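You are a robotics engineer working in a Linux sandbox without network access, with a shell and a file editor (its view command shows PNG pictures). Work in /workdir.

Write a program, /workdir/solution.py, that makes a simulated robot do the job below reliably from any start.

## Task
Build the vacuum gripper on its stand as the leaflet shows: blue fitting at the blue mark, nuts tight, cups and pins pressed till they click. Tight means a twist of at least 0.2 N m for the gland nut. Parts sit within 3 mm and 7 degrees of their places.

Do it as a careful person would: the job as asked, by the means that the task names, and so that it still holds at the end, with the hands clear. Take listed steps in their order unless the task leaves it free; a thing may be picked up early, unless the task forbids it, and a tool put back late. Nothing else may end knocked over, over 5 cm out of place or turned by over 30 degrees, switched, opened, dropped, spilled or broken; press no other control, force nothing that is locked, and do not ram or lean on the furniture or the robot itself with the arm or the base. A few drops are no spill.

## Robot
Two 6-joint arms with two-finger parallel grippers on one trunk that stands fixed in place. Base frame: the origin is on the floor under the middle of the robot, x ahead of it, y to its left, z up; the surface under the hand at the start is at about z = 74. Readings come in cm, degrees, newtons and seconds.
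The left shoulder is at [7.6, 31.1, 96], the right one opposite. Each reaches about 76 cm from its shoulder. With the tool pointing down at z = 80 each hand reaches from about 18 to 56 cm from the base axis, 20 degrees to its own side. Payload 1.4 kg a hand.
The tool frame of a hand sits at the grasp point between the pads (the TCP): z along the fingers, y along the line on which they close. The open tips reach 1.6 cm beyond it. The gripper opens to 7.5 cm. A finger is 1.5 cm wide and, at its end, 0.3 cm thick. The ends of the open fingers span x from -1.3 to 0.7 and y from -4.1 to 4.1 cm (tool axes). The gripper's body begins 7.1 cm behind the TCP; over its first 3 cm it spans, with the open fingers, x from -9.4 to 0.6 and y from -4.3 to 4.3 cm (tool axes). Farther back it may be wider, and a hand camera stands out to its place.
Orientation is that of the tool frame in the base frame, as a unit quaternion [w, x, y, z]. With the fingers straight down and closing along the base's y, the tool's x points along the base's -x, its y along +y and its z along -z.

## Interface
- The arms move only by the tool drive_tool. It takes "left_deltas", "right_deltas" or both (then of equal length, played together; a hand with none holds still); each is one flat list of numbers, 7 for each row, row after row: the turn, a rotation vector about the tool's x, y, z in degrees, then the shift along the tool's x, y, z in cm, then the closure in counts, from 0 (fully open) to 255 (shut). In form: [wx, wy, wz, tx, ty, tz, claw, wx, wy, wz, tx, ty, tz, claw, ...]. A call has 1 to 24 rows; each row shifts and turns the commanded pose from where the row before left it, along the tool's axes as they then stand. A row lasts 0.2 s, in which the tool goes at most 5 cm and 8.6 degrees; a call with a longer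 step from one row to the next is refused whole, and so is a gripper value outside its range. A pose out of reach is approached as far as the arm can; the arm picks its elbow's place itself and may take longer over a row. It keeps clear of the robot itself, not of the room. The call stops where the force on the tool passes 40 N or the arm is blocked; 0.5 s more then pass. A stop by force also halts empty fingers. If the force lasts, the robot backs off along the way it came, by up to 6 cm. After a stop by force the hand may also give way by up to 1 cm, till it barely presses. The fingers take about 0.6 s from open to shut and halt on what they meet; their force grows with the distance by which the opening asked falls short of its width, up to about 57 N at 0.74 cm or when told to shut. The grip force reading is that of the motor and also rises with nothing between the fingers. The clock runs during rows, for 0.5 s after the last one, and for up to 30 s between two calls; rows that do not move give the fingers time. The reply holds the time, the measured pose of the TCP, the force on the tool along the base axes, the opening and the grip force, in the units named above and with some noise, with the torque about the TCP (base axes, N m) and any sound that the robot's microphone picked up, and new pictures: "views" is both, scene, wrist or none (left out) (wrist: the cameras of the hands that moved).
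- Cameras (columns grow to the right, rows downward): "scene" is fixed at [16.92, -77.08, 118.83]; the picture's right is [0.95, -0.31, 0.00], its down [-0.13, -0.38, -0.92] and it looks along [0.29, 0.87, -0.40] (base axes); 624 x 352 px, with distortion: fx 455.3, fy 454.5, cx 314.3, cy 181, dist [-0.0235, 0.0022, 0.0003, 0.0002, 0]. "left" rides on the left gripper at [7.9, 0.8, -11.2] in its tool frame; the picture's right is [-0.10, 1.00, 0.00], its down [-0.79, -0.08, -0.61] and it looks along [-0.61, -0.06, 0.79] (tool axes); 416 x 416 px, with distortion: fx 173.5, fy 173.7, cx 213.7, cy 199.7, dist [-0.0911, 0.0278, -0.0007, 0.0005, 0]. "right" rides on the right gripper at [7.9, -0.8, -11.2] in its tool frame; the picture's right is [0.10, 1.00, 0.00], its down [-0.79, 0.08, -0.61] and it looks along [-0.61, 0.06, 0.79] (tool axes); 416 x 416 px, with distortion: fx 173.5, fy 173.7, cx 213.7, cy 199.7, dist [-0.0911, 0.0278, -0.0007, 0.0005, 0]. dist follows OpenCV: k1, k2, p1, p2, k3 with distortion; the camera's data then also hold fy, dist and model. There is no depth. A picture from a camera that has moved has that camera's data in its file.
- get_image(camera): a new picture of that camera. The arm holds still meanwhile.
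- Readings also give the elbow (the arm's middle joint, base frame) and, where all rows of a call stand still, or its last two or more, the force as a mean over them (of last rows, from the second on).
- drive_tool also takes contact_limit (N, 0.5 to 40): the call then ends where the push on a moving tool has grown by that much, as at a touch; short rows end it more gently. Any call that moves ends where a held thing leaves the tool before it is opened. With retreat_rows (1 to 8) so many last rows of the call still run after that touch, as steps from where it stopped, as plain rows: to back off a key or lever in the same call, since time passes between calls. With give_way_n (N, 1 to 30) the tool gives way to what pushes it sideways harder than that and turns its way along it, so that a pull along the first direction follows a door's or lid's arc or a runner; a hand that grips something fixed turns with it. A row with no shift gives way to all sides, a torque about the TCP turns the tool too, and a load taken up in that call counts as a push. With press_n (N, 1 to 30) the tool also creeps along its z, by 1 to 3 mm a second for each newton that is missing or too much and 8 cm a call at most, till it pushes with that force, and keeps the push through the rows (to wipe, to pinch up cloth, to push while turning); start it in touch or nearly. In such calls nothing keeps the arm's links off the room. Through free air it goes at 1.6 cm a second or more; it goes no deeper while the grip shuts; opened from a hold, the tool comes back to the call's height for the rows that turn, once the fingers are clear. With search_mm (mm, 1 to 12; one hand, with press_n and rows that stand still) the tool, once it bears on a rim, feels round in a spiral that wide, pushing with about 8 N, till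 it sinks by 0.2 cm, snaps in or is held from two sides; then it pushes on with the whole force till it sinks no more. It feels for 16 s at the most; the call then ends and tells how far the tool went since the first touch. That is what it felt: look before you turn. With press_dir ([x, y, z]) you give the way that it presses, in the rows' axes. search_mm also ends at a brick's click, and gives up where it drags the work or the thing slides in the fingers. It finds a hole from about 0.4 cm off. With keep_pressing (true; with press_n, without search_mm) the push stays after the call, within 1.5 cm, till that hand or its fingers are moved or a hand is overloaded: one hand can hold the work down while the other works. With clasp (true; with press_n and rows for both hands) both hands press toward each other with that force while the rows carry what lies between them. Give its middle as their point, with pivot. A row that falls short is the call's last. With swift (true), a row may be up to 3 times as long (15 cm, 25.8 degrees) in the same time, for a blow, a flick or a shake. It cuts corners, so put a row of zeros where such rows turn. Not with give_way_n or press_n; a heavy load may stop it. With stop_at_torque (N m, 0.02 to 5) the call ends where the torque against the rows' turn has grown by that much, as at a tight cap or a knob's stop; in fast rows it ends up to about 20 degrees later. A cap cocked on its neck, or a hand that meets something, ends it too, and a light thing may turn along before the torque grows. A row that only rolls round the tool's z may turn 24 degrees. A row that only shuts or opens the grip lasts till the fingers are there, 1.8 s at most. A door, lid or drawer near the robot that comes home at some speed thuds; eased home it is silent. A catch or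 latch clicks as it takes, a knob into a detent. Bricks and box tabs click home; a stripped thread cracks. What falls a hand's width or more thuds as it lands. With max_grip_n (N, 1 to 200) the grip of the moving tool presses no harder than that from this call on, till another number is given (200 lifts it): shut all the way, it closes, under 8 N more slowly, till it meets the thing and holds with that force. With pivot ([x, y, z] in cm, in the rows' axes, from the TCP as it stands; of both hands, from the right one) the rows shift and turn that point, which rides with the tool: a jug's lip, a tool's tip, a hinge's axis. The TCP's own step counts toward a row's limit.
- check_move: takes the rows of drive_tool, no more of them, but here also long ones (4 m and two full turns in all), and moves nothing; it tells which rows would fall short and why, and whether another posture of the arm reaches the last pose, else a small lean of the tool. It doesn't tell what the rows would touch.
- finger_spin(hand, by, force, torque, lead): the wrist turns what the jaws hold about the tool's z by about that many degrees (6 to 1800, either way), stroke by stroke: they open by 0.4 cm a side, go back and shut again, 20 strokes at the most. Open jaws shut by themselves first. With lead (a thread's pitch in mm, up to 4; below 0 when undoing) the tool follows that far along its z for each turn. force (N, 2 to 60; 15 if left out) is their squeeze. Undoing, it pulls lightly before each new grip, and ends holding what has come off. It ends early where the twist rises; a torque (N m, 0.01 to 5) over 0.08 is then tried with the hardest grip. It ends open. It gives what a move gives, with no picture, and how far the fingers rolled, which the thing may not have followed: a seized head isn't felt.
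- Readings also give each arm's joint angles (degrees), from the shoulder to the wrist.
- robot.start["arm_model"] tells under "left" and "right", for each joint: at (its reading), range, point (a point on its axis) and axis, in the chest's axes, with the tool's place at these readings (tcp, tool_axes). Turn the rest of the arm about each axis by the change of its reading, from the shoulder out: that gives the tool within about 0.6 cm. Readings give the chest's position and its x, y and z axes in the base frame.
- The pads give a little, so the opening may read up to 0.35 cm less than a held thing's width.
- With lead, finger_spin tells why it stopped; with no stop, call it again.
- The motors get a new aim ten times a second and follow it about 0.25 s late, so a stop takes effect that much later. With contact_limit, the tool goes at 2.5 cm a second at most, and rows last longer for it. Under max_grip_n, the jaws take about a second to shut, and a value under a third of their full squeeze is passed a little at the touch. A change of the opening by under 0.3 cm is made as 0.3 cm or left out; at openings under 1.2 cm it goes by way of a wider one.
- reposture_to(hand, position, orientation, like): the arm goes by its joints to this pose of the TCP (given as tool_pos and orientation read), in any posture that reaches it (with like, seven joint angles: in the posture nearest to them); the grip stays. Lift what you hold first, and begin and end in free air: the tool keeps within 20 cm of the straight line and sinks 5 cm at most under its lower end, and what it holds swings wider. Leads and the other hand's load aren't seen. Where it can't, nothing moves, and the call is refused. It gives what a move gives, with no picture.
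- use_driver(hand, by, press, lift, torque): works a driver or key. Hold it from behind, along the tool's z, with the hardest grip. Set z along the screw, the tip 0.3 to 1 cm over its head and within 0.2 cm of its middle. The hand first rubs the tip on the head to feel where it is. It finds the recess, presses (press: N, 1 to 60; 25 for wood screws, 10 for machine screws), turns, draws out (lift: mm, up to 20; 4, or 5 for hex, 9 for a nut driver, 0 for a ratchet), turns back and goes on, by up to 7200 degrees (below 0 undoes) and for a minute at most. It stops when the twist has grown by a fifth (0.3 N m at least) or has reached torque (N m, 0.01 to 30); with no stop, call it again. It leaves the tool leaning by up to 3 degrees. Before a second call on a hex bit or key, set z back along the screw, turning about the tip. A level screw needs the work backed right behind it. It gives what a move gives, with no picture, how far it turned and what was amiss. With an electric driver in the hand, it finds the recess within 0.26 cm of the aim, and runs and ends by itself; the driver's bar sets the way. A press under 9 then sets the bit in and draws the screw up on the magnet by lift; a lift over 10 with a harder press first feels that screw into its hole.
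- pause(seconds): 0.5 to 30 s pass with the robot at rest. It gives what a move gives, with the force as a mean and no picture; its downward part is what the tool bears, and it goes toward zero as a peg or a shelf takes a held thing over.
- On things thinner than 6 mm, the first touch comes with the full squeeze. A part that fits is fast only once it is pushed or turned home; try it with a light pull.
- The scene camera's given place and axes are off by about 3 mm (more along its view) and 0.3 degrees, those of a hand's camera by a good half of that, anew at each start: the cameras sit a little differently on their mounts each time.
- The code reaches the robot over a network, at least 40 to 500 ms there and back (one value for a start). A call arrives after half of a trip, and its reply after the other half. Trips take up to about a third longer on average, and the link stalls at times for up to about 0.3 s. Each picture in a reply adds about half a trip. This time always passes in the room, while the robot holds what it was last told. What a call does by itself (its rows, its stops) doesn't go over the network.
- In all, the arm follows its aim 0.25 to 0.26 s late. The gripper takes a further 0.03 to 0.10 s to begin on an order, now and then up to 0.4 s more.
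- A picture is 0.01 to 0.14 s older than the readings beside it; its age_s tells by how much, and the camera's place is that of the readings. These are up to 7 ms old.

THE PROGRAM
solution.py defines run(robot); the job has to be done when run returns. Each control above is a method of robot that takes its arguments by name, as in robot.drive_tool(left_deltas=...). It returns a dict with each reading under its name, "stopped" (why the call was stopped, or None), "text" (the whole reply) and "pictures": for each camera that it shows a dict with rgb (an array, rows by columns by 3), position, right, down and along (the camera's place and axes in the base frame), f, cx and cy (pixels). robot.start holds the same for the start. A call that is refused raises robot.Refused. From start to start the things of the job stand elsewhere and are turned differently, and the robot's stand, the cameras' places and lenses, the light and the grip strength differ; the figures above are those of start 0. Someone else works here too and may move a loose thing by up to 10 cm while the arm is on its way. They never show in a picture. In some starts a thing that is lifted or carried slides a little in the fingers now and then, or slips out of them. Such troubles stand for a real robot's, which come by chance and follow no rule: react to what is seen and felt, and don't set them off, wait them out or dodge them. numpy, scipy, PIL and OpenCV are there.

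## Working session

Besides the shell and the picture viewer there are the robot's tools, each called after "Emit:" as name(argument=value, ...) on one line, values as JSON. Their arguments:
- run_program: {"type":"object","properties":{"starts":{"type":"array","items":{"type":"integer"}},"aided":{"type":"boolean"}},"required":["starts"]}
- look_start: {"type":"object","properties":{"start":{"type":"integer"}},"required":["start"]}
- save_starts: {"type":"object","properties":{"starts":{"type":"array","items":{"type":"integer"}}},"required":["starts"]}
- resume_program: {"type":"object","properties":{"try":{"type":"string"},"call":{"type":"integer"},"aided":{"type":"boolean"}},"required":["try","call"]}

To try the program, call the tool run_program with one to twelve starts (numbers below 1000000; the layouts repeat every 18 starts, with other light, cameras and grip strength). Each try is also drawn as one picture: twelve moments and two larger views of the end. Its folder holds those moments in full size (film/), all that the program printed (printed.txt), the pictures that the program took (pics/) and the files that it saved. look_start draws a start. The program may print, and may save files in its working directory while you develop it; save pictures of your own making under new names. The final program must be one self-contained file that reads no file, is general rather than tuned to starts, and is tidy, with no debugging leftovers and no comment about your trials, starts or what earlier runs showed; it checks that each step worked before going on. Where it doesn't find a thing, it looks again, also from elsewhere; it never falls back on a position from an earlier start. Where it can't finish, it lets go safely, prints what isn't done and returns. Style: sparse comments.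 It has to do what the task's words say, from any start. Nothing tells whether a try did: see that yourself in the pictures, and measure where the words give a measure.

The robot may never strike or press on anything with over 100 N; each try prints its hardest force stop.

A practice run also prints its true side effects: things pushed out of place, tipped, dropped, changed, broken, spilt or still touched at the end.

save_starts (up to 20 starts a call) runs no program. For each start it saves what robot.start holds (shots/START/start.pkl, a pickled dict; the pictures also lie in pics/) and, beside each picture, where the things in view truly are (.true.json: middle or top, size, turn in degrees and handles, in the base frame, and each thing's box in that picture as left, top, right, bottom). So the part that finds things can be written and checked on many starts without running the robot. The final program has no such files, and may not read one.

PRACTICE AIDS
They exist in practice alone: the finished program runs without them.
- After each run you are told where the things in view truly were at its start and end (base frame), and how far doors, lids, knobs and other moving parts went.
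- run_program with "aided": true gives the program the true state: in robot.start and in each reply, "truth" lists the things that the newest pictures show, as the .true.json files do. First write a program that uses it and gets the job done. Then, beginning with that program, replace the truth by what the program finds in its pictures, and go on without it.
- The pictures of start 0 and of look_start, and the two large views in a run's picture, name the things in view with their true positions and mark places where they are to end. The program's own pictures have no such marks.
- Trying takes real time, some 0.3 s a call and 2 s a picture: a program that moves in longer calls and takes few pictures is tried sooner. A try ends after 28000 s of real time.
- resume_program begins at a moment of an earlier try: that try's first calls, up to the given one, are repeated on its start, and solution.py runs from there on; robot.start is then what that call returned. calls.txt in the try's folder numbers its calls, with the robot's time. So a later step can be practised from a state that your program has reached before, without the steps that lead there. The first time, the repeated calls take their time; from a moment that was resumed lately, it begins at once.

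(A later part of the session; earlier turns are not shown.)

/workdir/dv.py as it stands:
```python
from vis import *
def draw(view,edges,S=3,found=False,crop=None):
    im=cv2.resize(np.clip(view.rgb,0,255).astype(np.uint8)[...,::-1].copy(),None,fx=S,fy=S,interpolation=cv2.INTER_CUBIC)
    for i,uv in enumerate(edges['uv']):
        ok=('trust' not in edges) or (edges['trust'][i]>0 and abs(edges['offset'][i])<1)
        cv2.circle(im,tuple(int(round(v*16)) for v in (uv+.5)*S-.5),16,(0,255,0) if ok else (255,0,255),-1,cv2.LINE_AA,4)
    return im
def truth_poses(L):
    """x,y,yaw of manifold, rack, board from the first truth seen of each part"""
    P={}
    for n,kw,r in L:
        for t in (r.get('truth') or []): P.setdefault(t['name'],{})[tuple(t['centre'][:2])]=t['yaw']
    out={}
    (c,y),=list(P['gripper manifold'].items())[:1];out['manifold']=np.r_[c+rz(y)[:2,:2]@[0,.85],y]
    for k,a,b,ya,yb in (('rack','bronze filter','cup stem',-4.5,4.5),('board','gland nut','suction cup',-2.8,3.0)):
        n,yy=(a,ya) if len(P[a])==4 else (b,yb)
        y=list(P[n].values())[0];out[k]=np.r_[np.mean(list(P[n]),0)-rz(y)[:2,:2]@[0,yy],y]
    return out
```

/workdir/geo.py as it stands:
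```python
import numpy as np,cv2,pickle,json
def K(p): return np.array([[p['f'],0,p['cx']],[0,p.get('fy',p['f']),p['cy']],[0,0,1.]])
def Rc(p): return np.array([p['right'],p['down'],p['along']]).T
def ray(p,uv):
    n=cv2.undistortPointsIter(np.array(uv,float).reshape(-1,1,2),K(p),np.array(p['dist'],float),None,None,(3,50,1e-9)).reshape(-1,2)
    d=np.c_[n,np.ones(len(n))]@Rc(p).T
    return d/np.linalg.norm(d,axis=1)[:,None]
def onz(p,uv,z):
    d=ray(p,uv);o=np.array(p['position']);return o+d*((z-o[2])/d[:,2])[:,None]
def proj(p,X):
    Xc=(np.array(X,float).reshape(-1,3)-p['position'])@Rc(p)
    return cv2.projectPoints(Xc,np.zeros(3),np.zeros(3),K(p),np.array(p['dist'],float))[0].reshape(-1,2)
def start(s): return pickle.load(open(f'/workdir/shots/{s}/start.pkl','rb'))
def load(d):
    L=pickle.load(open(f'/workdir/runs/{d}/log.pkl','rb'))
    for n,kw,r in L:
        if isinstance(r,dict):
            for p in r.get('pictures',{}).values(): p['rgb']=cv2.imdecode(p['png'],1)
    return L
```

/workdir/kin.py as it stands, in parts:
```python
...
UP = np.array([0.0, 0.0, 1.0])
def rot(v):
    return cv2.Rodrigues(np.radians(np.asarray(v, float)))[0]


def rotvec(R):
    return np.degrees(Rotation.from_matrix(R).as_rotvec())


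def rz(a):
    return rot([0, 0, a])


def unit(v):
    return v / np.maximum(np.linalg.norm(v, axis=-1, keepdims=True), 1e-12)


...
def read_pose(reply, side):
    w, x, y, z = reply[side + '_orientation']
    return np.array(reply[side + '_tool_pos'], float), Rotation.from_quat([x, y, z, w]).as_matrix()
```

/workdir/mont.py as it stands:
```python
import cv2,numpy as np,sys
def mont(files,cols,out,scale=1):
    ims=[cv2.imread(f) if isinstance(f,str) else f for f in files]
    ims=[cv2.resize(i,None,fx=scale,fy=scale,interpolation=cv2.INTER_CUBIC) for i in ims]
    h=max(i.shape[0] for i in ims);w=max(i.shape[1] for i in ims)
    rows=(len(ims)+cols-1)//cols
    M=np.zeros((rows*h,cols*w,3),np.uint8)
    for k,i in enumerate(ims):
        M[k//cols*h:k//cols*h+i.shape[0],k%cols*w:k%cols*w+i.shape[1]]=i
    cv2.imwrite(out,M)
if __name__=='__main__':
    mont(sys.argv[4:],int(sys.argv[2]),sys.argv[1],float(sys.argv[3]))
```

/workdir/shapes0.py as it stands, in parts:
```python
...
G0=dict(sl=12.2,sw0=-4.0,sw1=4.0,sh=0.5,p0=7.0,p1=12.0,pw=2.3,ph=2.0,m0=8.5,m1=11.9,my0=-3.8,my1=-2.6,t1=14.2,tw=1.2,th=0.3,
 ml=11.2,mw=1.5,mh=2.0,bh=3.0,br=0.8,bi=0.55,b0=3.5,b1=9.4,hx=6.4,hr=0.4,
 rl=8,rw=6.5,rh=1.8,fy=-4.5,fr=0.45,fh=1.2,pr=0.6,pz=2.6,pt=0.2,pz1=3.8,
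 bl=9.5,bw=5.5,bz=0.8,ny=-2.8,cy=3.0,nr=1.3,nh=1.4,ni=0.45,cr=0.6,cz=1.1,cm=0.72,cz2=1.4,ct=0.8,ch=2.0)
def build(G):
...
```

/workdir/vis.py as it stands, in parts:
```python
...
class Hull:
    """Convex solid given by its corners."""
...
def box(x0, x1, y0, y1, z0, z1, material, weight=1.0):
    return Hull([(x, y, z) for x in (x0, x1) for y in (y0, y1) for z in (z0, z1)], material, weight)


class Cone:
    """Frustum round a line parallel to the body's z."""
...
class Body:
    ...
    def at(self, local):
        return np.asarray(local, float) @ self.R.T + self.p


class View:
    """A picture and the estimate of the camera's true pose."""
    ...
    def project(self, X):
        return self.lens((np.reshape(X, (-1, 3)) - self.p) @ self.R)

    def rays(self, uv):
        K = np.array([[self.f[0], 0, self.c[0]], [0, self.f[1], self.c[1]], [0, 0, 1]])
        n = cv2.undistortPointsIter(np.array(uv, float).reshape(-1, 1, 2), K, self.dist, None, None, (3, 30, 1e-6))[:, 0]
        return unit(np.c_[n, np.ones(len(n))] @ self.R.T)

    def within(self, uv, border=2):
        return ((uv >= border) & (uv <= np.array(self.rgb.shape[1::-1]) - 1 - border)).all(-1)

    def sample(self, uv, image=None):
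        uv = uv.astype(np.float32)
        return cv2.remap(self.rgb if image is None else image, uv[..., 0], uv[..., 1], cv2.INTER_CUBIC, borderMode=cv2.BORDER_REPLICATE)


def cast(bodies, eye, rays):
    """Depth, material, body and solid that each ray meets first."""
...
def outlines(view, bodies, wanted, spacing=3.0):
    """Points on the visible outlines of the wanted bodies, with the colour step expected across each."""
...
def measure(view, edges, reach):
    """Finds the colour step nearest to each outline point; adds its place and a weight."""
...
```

View /workdir/v/a.png

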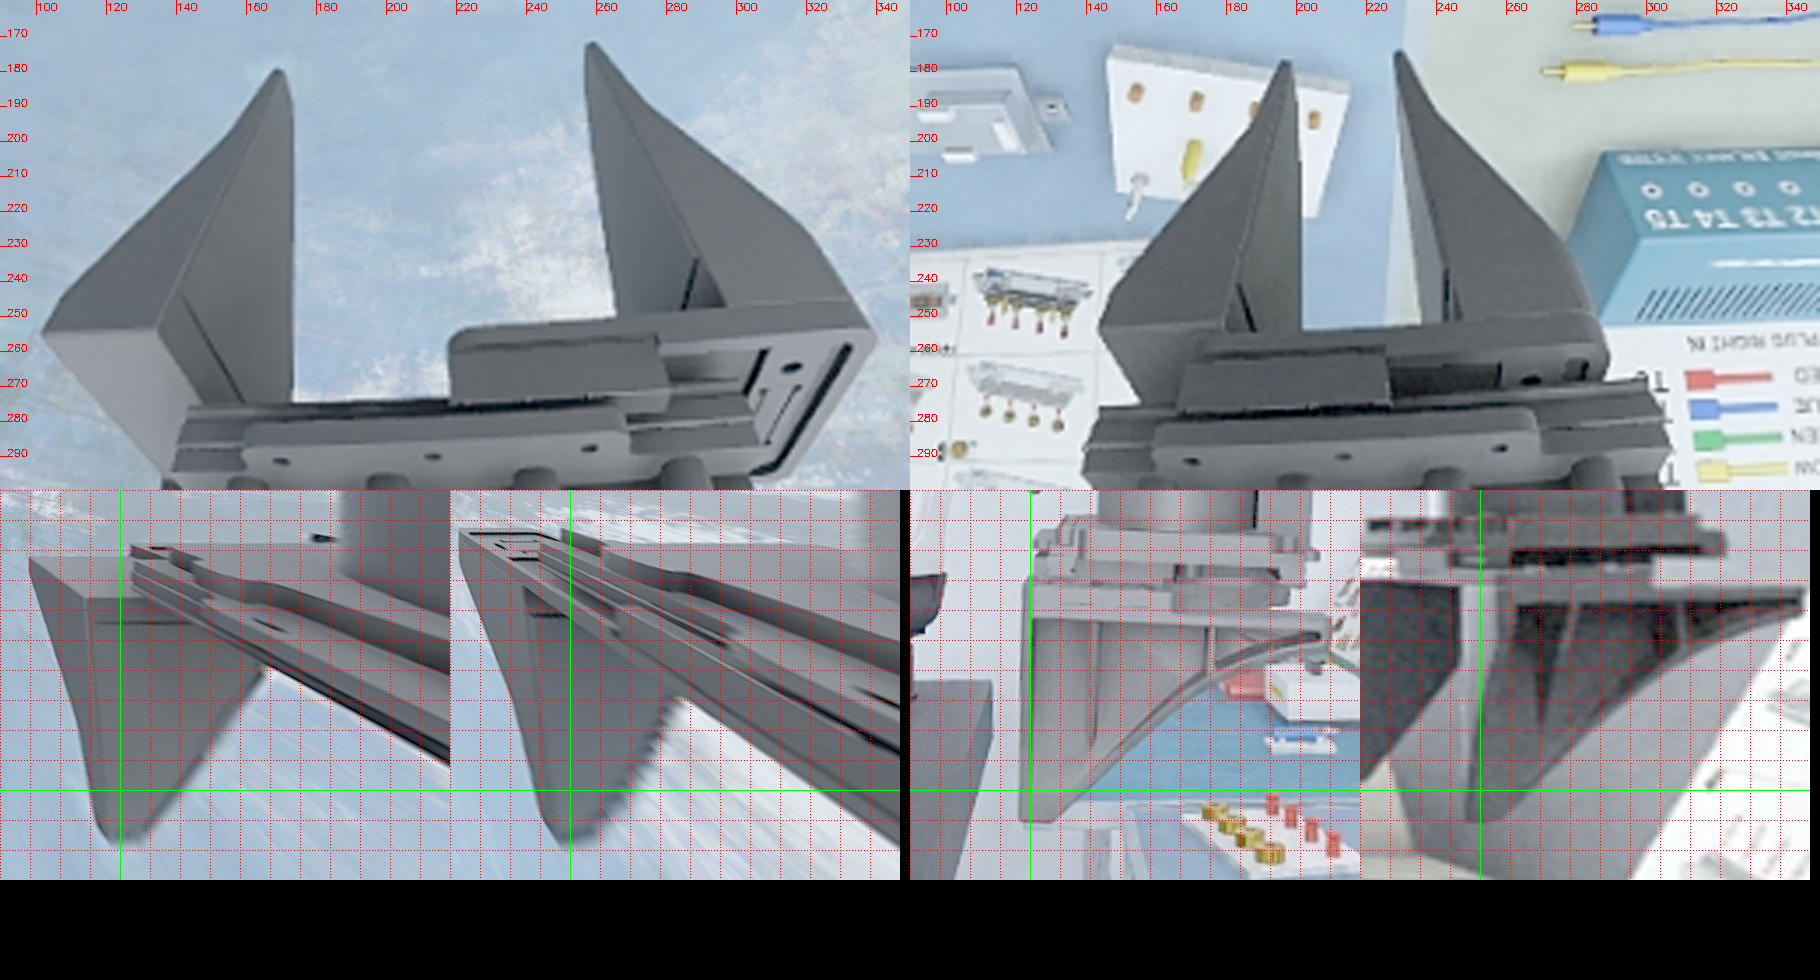

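```bash
cd /workdir; python3 - <<'E'
from dv import *
import geo
np.set_printoptions(precision=2,suppress=True,linewidth=200)
r=geo.start(0);v=View(r['pictures']['left']);p,Rt=read_pose(r,'left')
e=Rt.T@(v.p-p)
for uv in [(169.5,179.5),(167,181),(154,199.5),(106.5,245.5),(101.5,255),(134,254),(257.5,171.5),(260.5,172.5),(273.5,189),(310,215.5),(320,225),(334,246),(340.5,256),(297,248),(218,254),(143,276),(297,266),(306,278)]:
    d=v.rays([uv])[0]@Rt;print(uv,e+d*(0.6-e[0])/d[0])
E
```

```text
(169.5, 179.5) [ 0.6  -3.79  1.53]
(167, 181) [ 0.6  -3.96  1.31]
(154, 199.5) [ 0.6  -4.39 -1.22]
(106.5, 245.5) [ 0.6  -6.11 -5.32]
(101.5, 255) [ 0.6  -6.08 -5.96]
(134, 254) [ 0.6  -4.18 -5.96]
(257.5, 171.5) [0.6  3.73 1.66]
(260.5, 172.5) [0.6  3.94 1.46]
(273.5, 189) [ 0.6   4.35 -1.03]
(310, 215.5) [ 0.6   5.73 -3.96]
(320, 225) [ 0.6   5.95 -4.76]
(334, 246) [ 0.6   5.99 -6.19]
(340.5, 256) [ 0.6   5.99 -6.76]
(297, 248) [ 0.6   4.17 -6.13]
(218, 254) [ 0.6   0.28 -6.17]
(143, 276) [ 0.6  -3.26 -7.22]
(297, 266) [ 0.6   3.83 -7.09]
(306, 278) [ 0.6   4.01 -7.68]
```

```bash
cd /workdir; cat >> vis.py <<'E'


def linearise(view, X, edges):
    """Misfit of each outline point in pixels, and its gradient in the base frame."""
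    uv = view.project(X)
    grad = np.stack([((view.project(X + d) - uv) * edges['normal']).sum(1) for d in np.eye(3) * 1e-3], 1) * 1e3
    return ((edges['found'] - uv) * edges['normal']).sum(1), grad


def twist_rows(X, grad, centre):
    return np.c_[grad, np.radians(np.cross(X - centre, grad))]


def shift(thing, twist, centre):
    turn = rot(twist[3:])
    thing.p, thing.R = centre + turn @ (thing.p - centre) + twist[:3], turn @ thing.R
E
cat >> shapes0.py <<'E'
H0=dict(t0=.2,t1=.62,t2a=1.98,t2b=1.8,xt=-.4,xb1=-2.6,xb2=-5.0,zt=1.6)
def hand_solids(side,w,H=H0):
    h=type('h',(),H);S=[]
    for sg in (1,-1):
        t2=h.t2a if (sg>0)==(side=='left') else h.t2b
        lv=[(h.zt,h.xt,h.t0),(-1.1,h.xb1,h.t1),(-4,h.xb2,t2),(-5.2,-9.4,2.4),(-7.1,-9.4,2.4)]
        ring=[[(x,sg*(w/2+y),z) for x,y in ((.6,0),(.6,t),(xb,0),(xb,t*.5))] for z,xb,t in lv]
        S+=[Hull(a+b,'hand',1. if i<2 else 0) for i,(a,b) in enumerate(zip(ring,ring[1:]))]
    return S+[box(-9.4,.6,-4.3,4.3,-10.1,-6,'hand',0),Cone(-22,-10,3,3,'hand',0,-4.4)]
E
cat > ba.py <<'E'
from shapes0 import *
from dv import *
import geo,pickle,sys
np.set_printoptions(precision=2,suppress=True,linewidth=200)
def world_pts(bodies,e):
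    X=np.zeros_like(e['local'])
    for i in np.unique(e['owner']): m=e['owner']==i;X[m]=bodies[i].at(e['local'][m])
    return X
def sethand(v): v.hand.p=v.p+v.R@v.hp;v.hand.R=v.R@v.hR
def fitcam(v,bodies,sched=(10,8,5,3,2)):
    acc=np.zeros(6);c=v.tp.copy();P=np.diag(1/np.array([1.5]*3+[5]*3)**2)
    for reach in sched:
        sethand(v);B=bodies+[v.hand]
        e=measure(v,outlines(v,B,bodies),reach)
        if len(e['uv'])<10: return 0
        X=world_pts(B,e)
        for it in range(4):
            r,g=linearise(v,X,e);J=-twist_rows(X,g,c);s=max(.6,reach*.5*.7**it)
            w=e['trust']/(1+(r/s)**2)**2/s**2/4
            d=np.linalg.solve(J.T@(J*w[:,None])+P,J.T@(w*r)-P@acc);acc+=d;shift(v,d,c)
    return (e['trust']*np.exp(-.5*(r/.8)**2)).sum()/e['weight'].sum()
def views(L):
    V=[]
    for i,(n,kw,r) in enumerate(L):
        for side in ('left','right'):
            if side in r.get('pictures',{}) and side+'_tool_pos' in r:
                v=View(r['pictures'][side]);v.side=side;v.i=i;v.p0,v.R0=v.p.copy(),v.R.copy();v.tp,v.tR=read_pose(r,side)
                v.hp,v.hR=v.R.T@(v.tp-v.p),v.R.T@v.tR;v.w=r[side+'_gripper_width'];v.hand=Body('hand',hand_solids(side,v.w));V.append(v)
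    return V
if __name__=='__main__':
    S=build(G0);out={}
    for d,st in (('004_start0',(46,3)),('004_start5',(41.5,3.2)),('004_start7',(41,-1))):
        L=geo.load(d);TP=truth_poses(L);TP['stand']=(*st,-90)
        bodies=[Body(k,S[k],(v[0],v[1],74),rz(v[2])) for k,v in TP.items()]
        v=View(L[-1][2]['pictures']['scene']);b=bodies[-1]
        for reach in (12,12,8,5,3):
            e=measure(v,outlines(v,bodies,[b]),reach)
            for it in range(4):
                X=b.at(e['local']);r,g=linearise(v,X,e);w=e['trust']/(1+(r/(reach*.5))**2)**2;J=g[:,:2];b.p[:2]+=np.linalg.solve(J.T@(J*w[:,None]),J.T@(w*r))
        print(b.p);TP['stand']=(*b.p[:2],-90)
        V=views(L);rng=np.random.default_rng(0);sc=[]
        for v in V:
            best=(-1,)
            for k in range(5):
                v.p,v.R=v.p0.copy(),v.R0.copy()
                if k: shift(v,rng.normal(size=6)*[.4,.4,.4,2,2,2],v.tp)
                s=fitcam(v,bodies)
                if s>best[0]: best=(s,v.p,v.R)
                if s>.6: break
            sc.append(best)
        print(np.array([s[0] for s in sc]));out[d]=(TP,sc)
    pickle.dump(out,open('ba0.pkl','wb'))
E
time python3 ba.py
```

```text
[46.78  2.44 74.  ]
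[0.75 0.66 0.79 0.73 0.73 0.79 0.77 0.84 0.84 0.85 0.85 0.91 0.78 0.66 0.56 0.77 0.7  0.71 0.83 0.65 0.77 0.68 0.56 0.56 0.54 0.55 0.67 0.62 0.49 0.7  0.72 0.69 0.6  0.72 0.75 0.7  0.72 0.85 0.82
 0.78 0.78 0.79 0.81 0.83 0.7  0.8  0.64 0.71 0.51 0.64 0.63 0.72 0.56 0.55 0.46 0.5  0.4  0.53 0.47 0.45 0.29 0.34 0.78 0.77 0.78 0.79]
[41.94  4.37 74.  ]
[0.71 0.65 0.74 0.6  0.72 0.72 0.75 0.77 0.77 0.82 0.8  0.87 0.83 0.73 0.65 0.71 0.72 0.63 0.67 0.59 0.71 0.42 0.52 0.52 0.61 0.3  0.54 0.41 0.55 0.74 0.73 0.74 0.74 0.75 0.62 0.73 0.83 0.91 0.81
 0.83 0.9  0.84 0.73 0.79 0.58 0.57 0.68 0.25 0.62 0.3  0.51 0.5  0.28 0.41 0.52 0.49 0.15 0.41 0.55 0.27 0.47 0.43 0.77 0.78 0.78 0.78]
[41.44 -2.   74.  ]
[0.59 0.69 0.71 0.61 0.6  0.72 0.68 0.8  0.75 0.86 0.82 0.85 0.5  0.35 0.46 0.64 0.59 0.56 0.66 0.42 0.65 0.24 0.35 0.22 0.64 0.36 0.45 0.36 0.47 0.37 0.73 0.71 0.72 0.72 0.65 0.58 0.71 0.83 0.85
 0.75 0.72 0.76 0.75 0.88 0.49 0.62 0.46 0.48 0.49 0.67 0.52 0.68 0.65 0.64 0.53 0.44 0.52 0.36 0.4  0.33 0.4  0.3  0.71 0.7  0.71 0.72]
real	1m20.818s
user	1m20.437s
sys	0m0.560s
```

```bash
cd /workdir; cat > ba2.py <<'E'
from ba import *
def remap(a,b,X):
    if isinstance(a,Cone):
        f=(X[:,2]-a.foot[2])/a.length;o=unit((X-a.foot)*[1,1,0])
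        return b.foot+o*(b.r0+f*(b.r1-b.r0))[:,None]+UP*(f*b.length)[:,None]
    best=np.full(len(X),9.);Y=X.copy()
    for i,j,_,_ in a.edges:
        p,q=a.points[i],a.points[j];s=np.clip((X-p)@(q-p)/((q-p)@(q-p)),0,1);d=np.linalg.norm(p+s[:,None]*(q-p)-X,axis=1);m=d<best
        best[m]=d[m];Y[m]=b.points[i]+s[m,None]*(b.points[j]-b.points[i])
    return Y
def same(a,b): return np.allclose(np.r_[a.foot,a.length,a.r0,a.r1],np.r_[b.foot,b.length,b.r0,b.r1],atol=1e-7,rtol=0) if isinstance(a,Cone) else np.allclose(a.points,b.points,atol=1e-7,rtol=0)
if __name__=='__main__':
  D=pickle.load(open('ba0.pkl','rb'));G=dict(G0);keys=list(G);runs=[]
  for d,(TP,sc) in D.items():
    L=geo.load(d);V=views(L)
    for v,s in zip(V,sc): v.score,v.p,v.R=s
    runs.append((d,[Body(k,None,(v[0],v[1],74),rz(v[2])) for k,v in TP.items()],V,TP))
  nk=len(keys);ex=np.zeros(3);N=nk+3+12*len(runs)
  for it,reach in enumerate((6,5,4,4,3,3,2,2,2,2)):
    S=build(G);dS=[build({**G,k:G[k]+.01}) for k in keys]
    dep={(n,j):[i for i in range(nk) if not same(s,dS[i][n][j])] for n in S for j,s in enumerate(S[n])}
    H=np.eye(N)*4;b=np.zeros(N);back=[];allr=[]
    for ri,(d,bodies,V,TP) in enumerate(runs):
        for bi,bd in enumerate(bodies):
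            bd.solids=S[bd.name];o=nk+3+12*ri+3*bi
            if bd.name in('rack','board'):
                for a in (0,1): H[o+a,o+a]+=1e3;b[o+a]+=1e3*(TP[bd.name][a]-bd.p[a])
        for v in V:
            if it==4:
                best=(fitcam(v,bodies,(3,2)),v.p,v.R);rng=np.random.default_rng(0)
                for k in range(6):
                    if best[0]>.7: break
                    v.p,v.R=v.p0.copy(),v.R0.copy()
                    if k: shift(v,rng.normal(size=6)*[.4,.4,.4,2,2,2],v.tp)
                    s=fitcam(v,bodies)
                    if s>best[0]: best=(s,v.p,v.R)
                _,v.p,v.R=best
            sethand(v);B=bodies+[v.hand];e=measure(v,outlines(v,B,bodies),reach);X=world_pts(B,e);r,g=linearise(v,X,e)
            J=np.zeros((len(r),N));C=-twist_rows(X,g,v.tp)
            li=v.sample(e['found'][:,None]+np.array([-1.5,1.5])[:,None]*e['normal'][:,None]).mean(2)
            J[:,nk]=(li[:,0]-li[:,1])/(li.sum(1)+1);J[:,nk+1:nk+3]=e['normal'];r=r-J[:,nk:nk+3]@ex
            for bi,bd in enumerate(bodies):
                m=e['owner']==bi;o=nk+3+12*ri+3*bi;J[m,o:o+3]=twist_rows(X[m],g[m],bd.p)[:,[0,1,5]]
                for j in np.unique(e['part'][m]):
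                    mm=m&(e['part']==j)
                    for i in dep[bd.name,j]: J[mm,i]=(((remap(S[bd.name][j],dS[i][bd.name][j],e['local'][mm])-e['local'][mm])@bd.R.T)*g[mm]).sum(1)/.01
            s=max(.7,reach*.45);w=e['trust']/(1+(r/s)**2)**2*4
            v.score=(e['trust']*np.exp(-.5*(r/.8)**2)).sum()/e['weight'].sum();v.e=e;e['res']=r
            A=np.linalg.inv(C.T@(C*w[:,None])+np.eye(6)*.5);CJ=C.T@(J*w[:,None]);cb=C.T@(w*r);v.cov=A
            H+=J.T@(J*w[:,None])-CJ.T@A@CJ;b+=J.T@(w*r)-CJ.T@A@cb;back.append((v,A,CJ,cb));allr.append(r[e['trust']>.3])
    x=np.linalg.solve(H,b)
    for i,k in enumerate(keys): G[k]+=x[i]
    ex+=x[nk:nk+3]
    for ri,(d,bodies,V,TP) in enumerate(runs):
        for bi,bd in enumerate(bodies): o=nk+3+12*ri+3*bi;shift(bd,np.array([x[o],x[o+1],0,0,0,x[o+2]]),bd.p)
    for v,A,CJ,cb in back: shift(v,A@(cb-CJ@x),v.tp)
    print(it,np.median(abs(np.concatenate(allr))),ex,np.mean([v.score for v,*_ in back]),flush=True)
  print({k:round(float(v),3) for k,v in G.items()})
  for d,bodies,V,TP in runs:
    print([(b.name,b.p[:2],round(rotvec(b.R)[2],2)) for b in bodies]);print(np.array([v.score for v in V]))
  pickle.dump((G,{d:({b.name:(b.p,b.R) for b in bodies},[(v.score,v.p,v.R,v.cov) for v in V]) for d,bodies,V,TP in runs}),open('ba1.pkl','wb'))
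E
time python3 ba2.py
```

```text
0 0.40606148890224275 [ 0.14 -0.11  0.59] 0.6235172102206799
1 0.27511084987478485 [ 0.14 -0.13  0.71] 0.7106397597902611
2 0.2614994741044902 [ 0.17 -0.18  0.63] 0.7352848950549369
3 0.2455760544898351 [ 0.18 -0.22  0.55] 0.749258248877656
4 0.4657141424619028 [ 0.19 -0.29  0.18] 0.7031847552645069
5 0.21557775213105565 [ 0.24 -0.4   0.1 ] 0.7895792591973158
6 0.19754953344204096 [ 0.3  -0.46  0.03] 0.7956339317982278
7 0.184892720285045 [ 0.33 -0.49 -0.  ] 0.7965146021263337
8 0.1796029498920288 [ 0.35 -0.52 -0.03] 0.7959683446856826
9 0.17712083671700934 [ 0.37 -0.53 -0.05] 0.7957074574251585
{'sl': 12.397, 'sw0': -3.826, 'sw1': 3.843, 'sh': 0.614, 'p0': 6.563, 'p1': 11.825, 'pw': 2.32, 'ph': 2.085, 'm0': 8.468, 'm1': 12.507, 'my0': -3.907, 'my1': -2.697, 't1': 14.173, 'tw': 1.151, 'th': 0.109, 'ml': 11.226, 'mw': 1.509, 'mh': 1.919, 'bh': 2.9, 'br': 0.725, 'bi': 0.525, 'b0': 3.081, 'b1': 9.254, 'hx': 6.168, 'hr': 0.34, 'rl': 7.987, 'rw': 6.489, 'rh': 1.696, 'fy': -4.496, 'fr': 0.451, 'fh': 1.049, 'pr': 0.568, 'pz': 2.351, 'pt': 0.217, 'pz1': 3.538, 'bl': 9.479, 'bw': 5.466, 'bz': 0.711, 'ny': -2.805, 'cy': 2.991, 'nr': 1.304, 'nh': 1.266, 'ni': 0.422, 'cr': 0.611, 'cz': 1.107, 'cm': 0.718, 'cz2': 1.268, 'ct': 0.779, 'ch': 1.879}
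[('manifold', array([30.67,  8.16]), np.float64(90.82)), ('rack', array([49.5 , 29.15]), np.float64(-102.4)), ('board', array([ 45.24, -24.06]), np.float64(-104.19)), ('stand', array([46.92,  2.44]), np.float64(-89.95))]
[0.87 0.79 0.9  0.87 0.89 0.9  0.92 0.92 0.92 0.95 0.94 0.95 0.89 0.83 0.82 0.75 0.83 0.81 0.85 0.72 0.8  0.91 0.78 0.8  0.81 0.78 0.86 0.83 0.81 0.86 0.91 0.9  0.89 0.89 0.86 0.81 0.85 0.93 0.92
 0.81 0.8  0.88 0.86 0.92 0.89 0.85 0.74 0.67 0.74 0.65 0.76 0.71 0.79 0.8  0.77 0.76 0.77 0.77 0.78 0.71 0.76 0.76 0.87 0.89 0.89 0.89]
[('manifold', array([25.86,  4.9 ]), np.float64(-60.57)), ('rack', array([36.5 , 33.19]), np.float64(-108.73)), ('board', array([ 41.15, -24.66]), np.float64(-76.45)), ('stand', array([41.92,  4.1 ]), np.float64(-90.0))]
[0.82 0.69 0.86 0.74 0.78 0.84 0.86 0.87 0.87 0.92 0.89 0.97 0.89 0.74 0.8  0.74 0.69 0.67 0.75 0.73 0.76 0.63 0.68 0.72 0.78 0.68 0.74 0.67 0.7  0.86 0.85 0.86 0.86 0.87 0.85 0.83 0.9  0.95 0.87
 0.88 0.97 0.9  0.81 0.86 0.67 0.71 0.79 0.36 0.68 0.36 0.59 0.52 0.72 0.54 0.68 0.75 0.58 0.62 0.75 0.33 0.68 0.66 0.83 0.84 0.84 0.84]
[('manifold', array([27.  , -3.18]), np.float64(93.34)), ('rack', array([27.49, 30.39]), np.float64(-64.14)), ('board', array([ 43.3 , -24.02]), np.float64(-89.56)), ('stand', array([41.94, -2.06]), np.float64(-90.13))]
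[0.76 0.86 0.87 0.8  0.78 0.86 0.83 0.92 0.87 0.95 0.9  0.96 0.78 0.85 0.83 0.72 0.78 0.8  0.7  0.71 0.75 0.82 0.6  0.63 0.86 0.84 0.71 0.78 0.71 0.65 0.89 0.89 0.88 0.9  0.81 0.75 0.89 0.87 0.92
 0.78 0.77 0.86 0.86 0.92 0.82 0.87 0.73 0.72 0.7  0.85 0.66 0.79 0.68 0.78 0.74 0.72 0.75 0.7  0.79 0.55 0.77 0.66 0.84 0.83 0.84 0.86]
real	2m23.488s
user	3m57.734s
sys	0m0.874s
```

```bash
cd /workdir; cat > ov.py <<'E'
from ba import *
from mont import mont
G,D=pickle.load(open('ba1.pkl','rb'));S=build(G);ims=[]
for a in sys.argv[1:]:
    s,i=a.split(':');d='004_start'+s;i=int(i)
    V=views(geo.load(d));v=V[i];_,v.p,v.R,_=D[d][1][i];sethand(v)
    bodies=[Body(k,S[k],p,R) for k,(p,R) in D[d][0].items()];B=bodies+[v.hand]
    ims.append(draw(v,measure(v,outlines(v,B,B),2),2.2)[:540][::-1,::-1])
mont(ims,2,'v/a.png')
E
python3 ov.py 0:11 0:21 5:47 7:22
```

```text
(no output)
```

View /workdir/v/a.png

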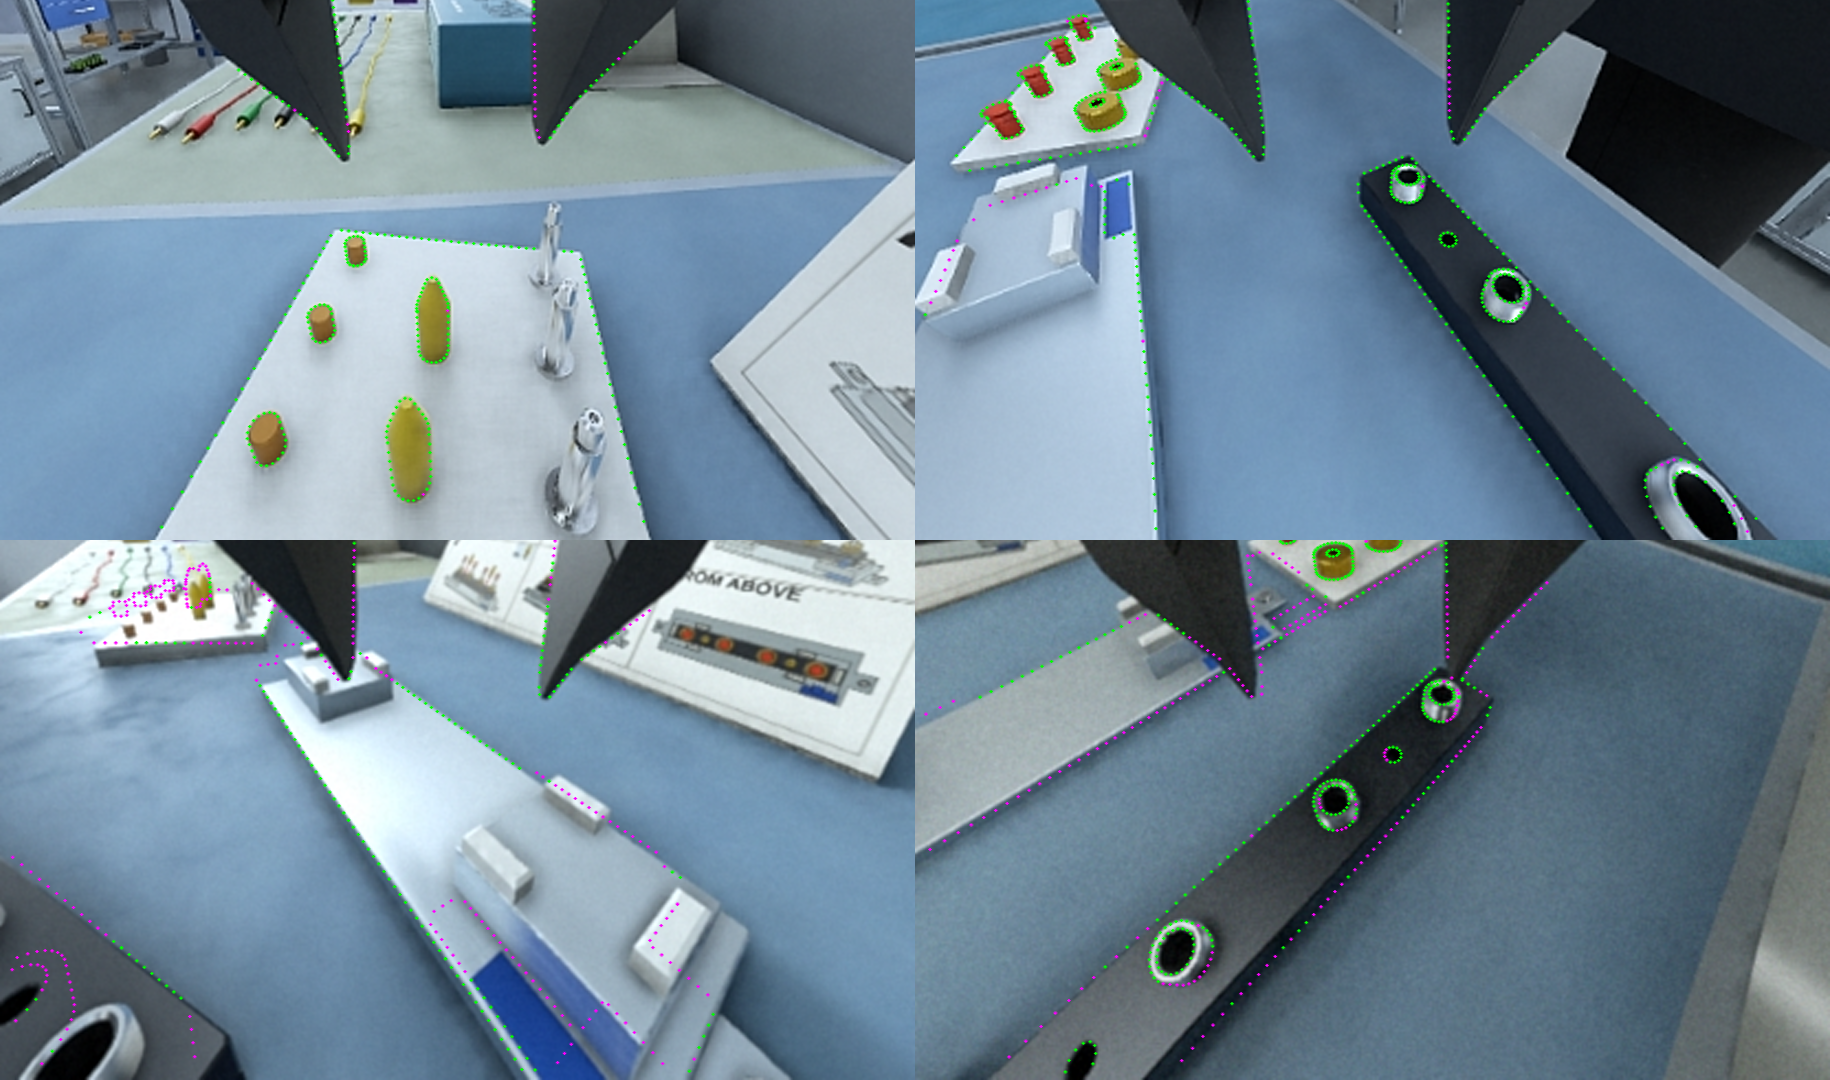

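```bash
cd /workdir; python3 - <<'E'
from ba import *
from mont import mont
G,D=pickle.load(open('ba1.pkl','rb'));S=build(G);ims=[]
d='004_start0';V=views(geo.load(d));p,R=D[d][0]['stand']
xs=np.arange(-16,16,1/55);ys=np.arange(4.6,-4.6,-1/55);X,Y=np.meshgrid(xs,ys)
for z in (.6,2.2,2.9):
    A=[]
    for i in (2,3,4,6,8,12,13,14,16,17,18,19,20,21,25,26,27,29):
        v=V[i];_,v.p,v.R,_=D[d][1][i];sethand(v)
        P=np.c_[X.ravel(),Y.ravel(),np.full(X.size,z)]@R.T+p
        uv=v.project(P)+[-.53,-.05];ok=v.within(uv)&(cast([v.hand],v.p,unit(P-v.p))[2]<0)
        w=ok/np.linalg.norm(P-v.p,axis=1)**3
        A.append((v.sample(uv.reshape(*X.shape,2)),w.reshape(X.shape)[...,None]))
    im=sum(a*w for a,w in A)/sum(w for a,w in A);im=np.clip((im-90)*1.7,0,255).astype(np.uint8)[...,::-1].copy()
    for x in range(-15,16): im[::8,int((x+16)*55)]=(0,0,255);cv2.putText(im,str(x),(int((x+16)*55),12),0,.4,(0,255,255))
    for y in range(-4,5): im[int((4.6-y)*55),::8]=(0,0,255)
    ims.append(np.hstack([im[:,:11*55],im[:,-11*55:]]))
mont(ims,1,'v/a.png')
E
```

```text
(no output)
```

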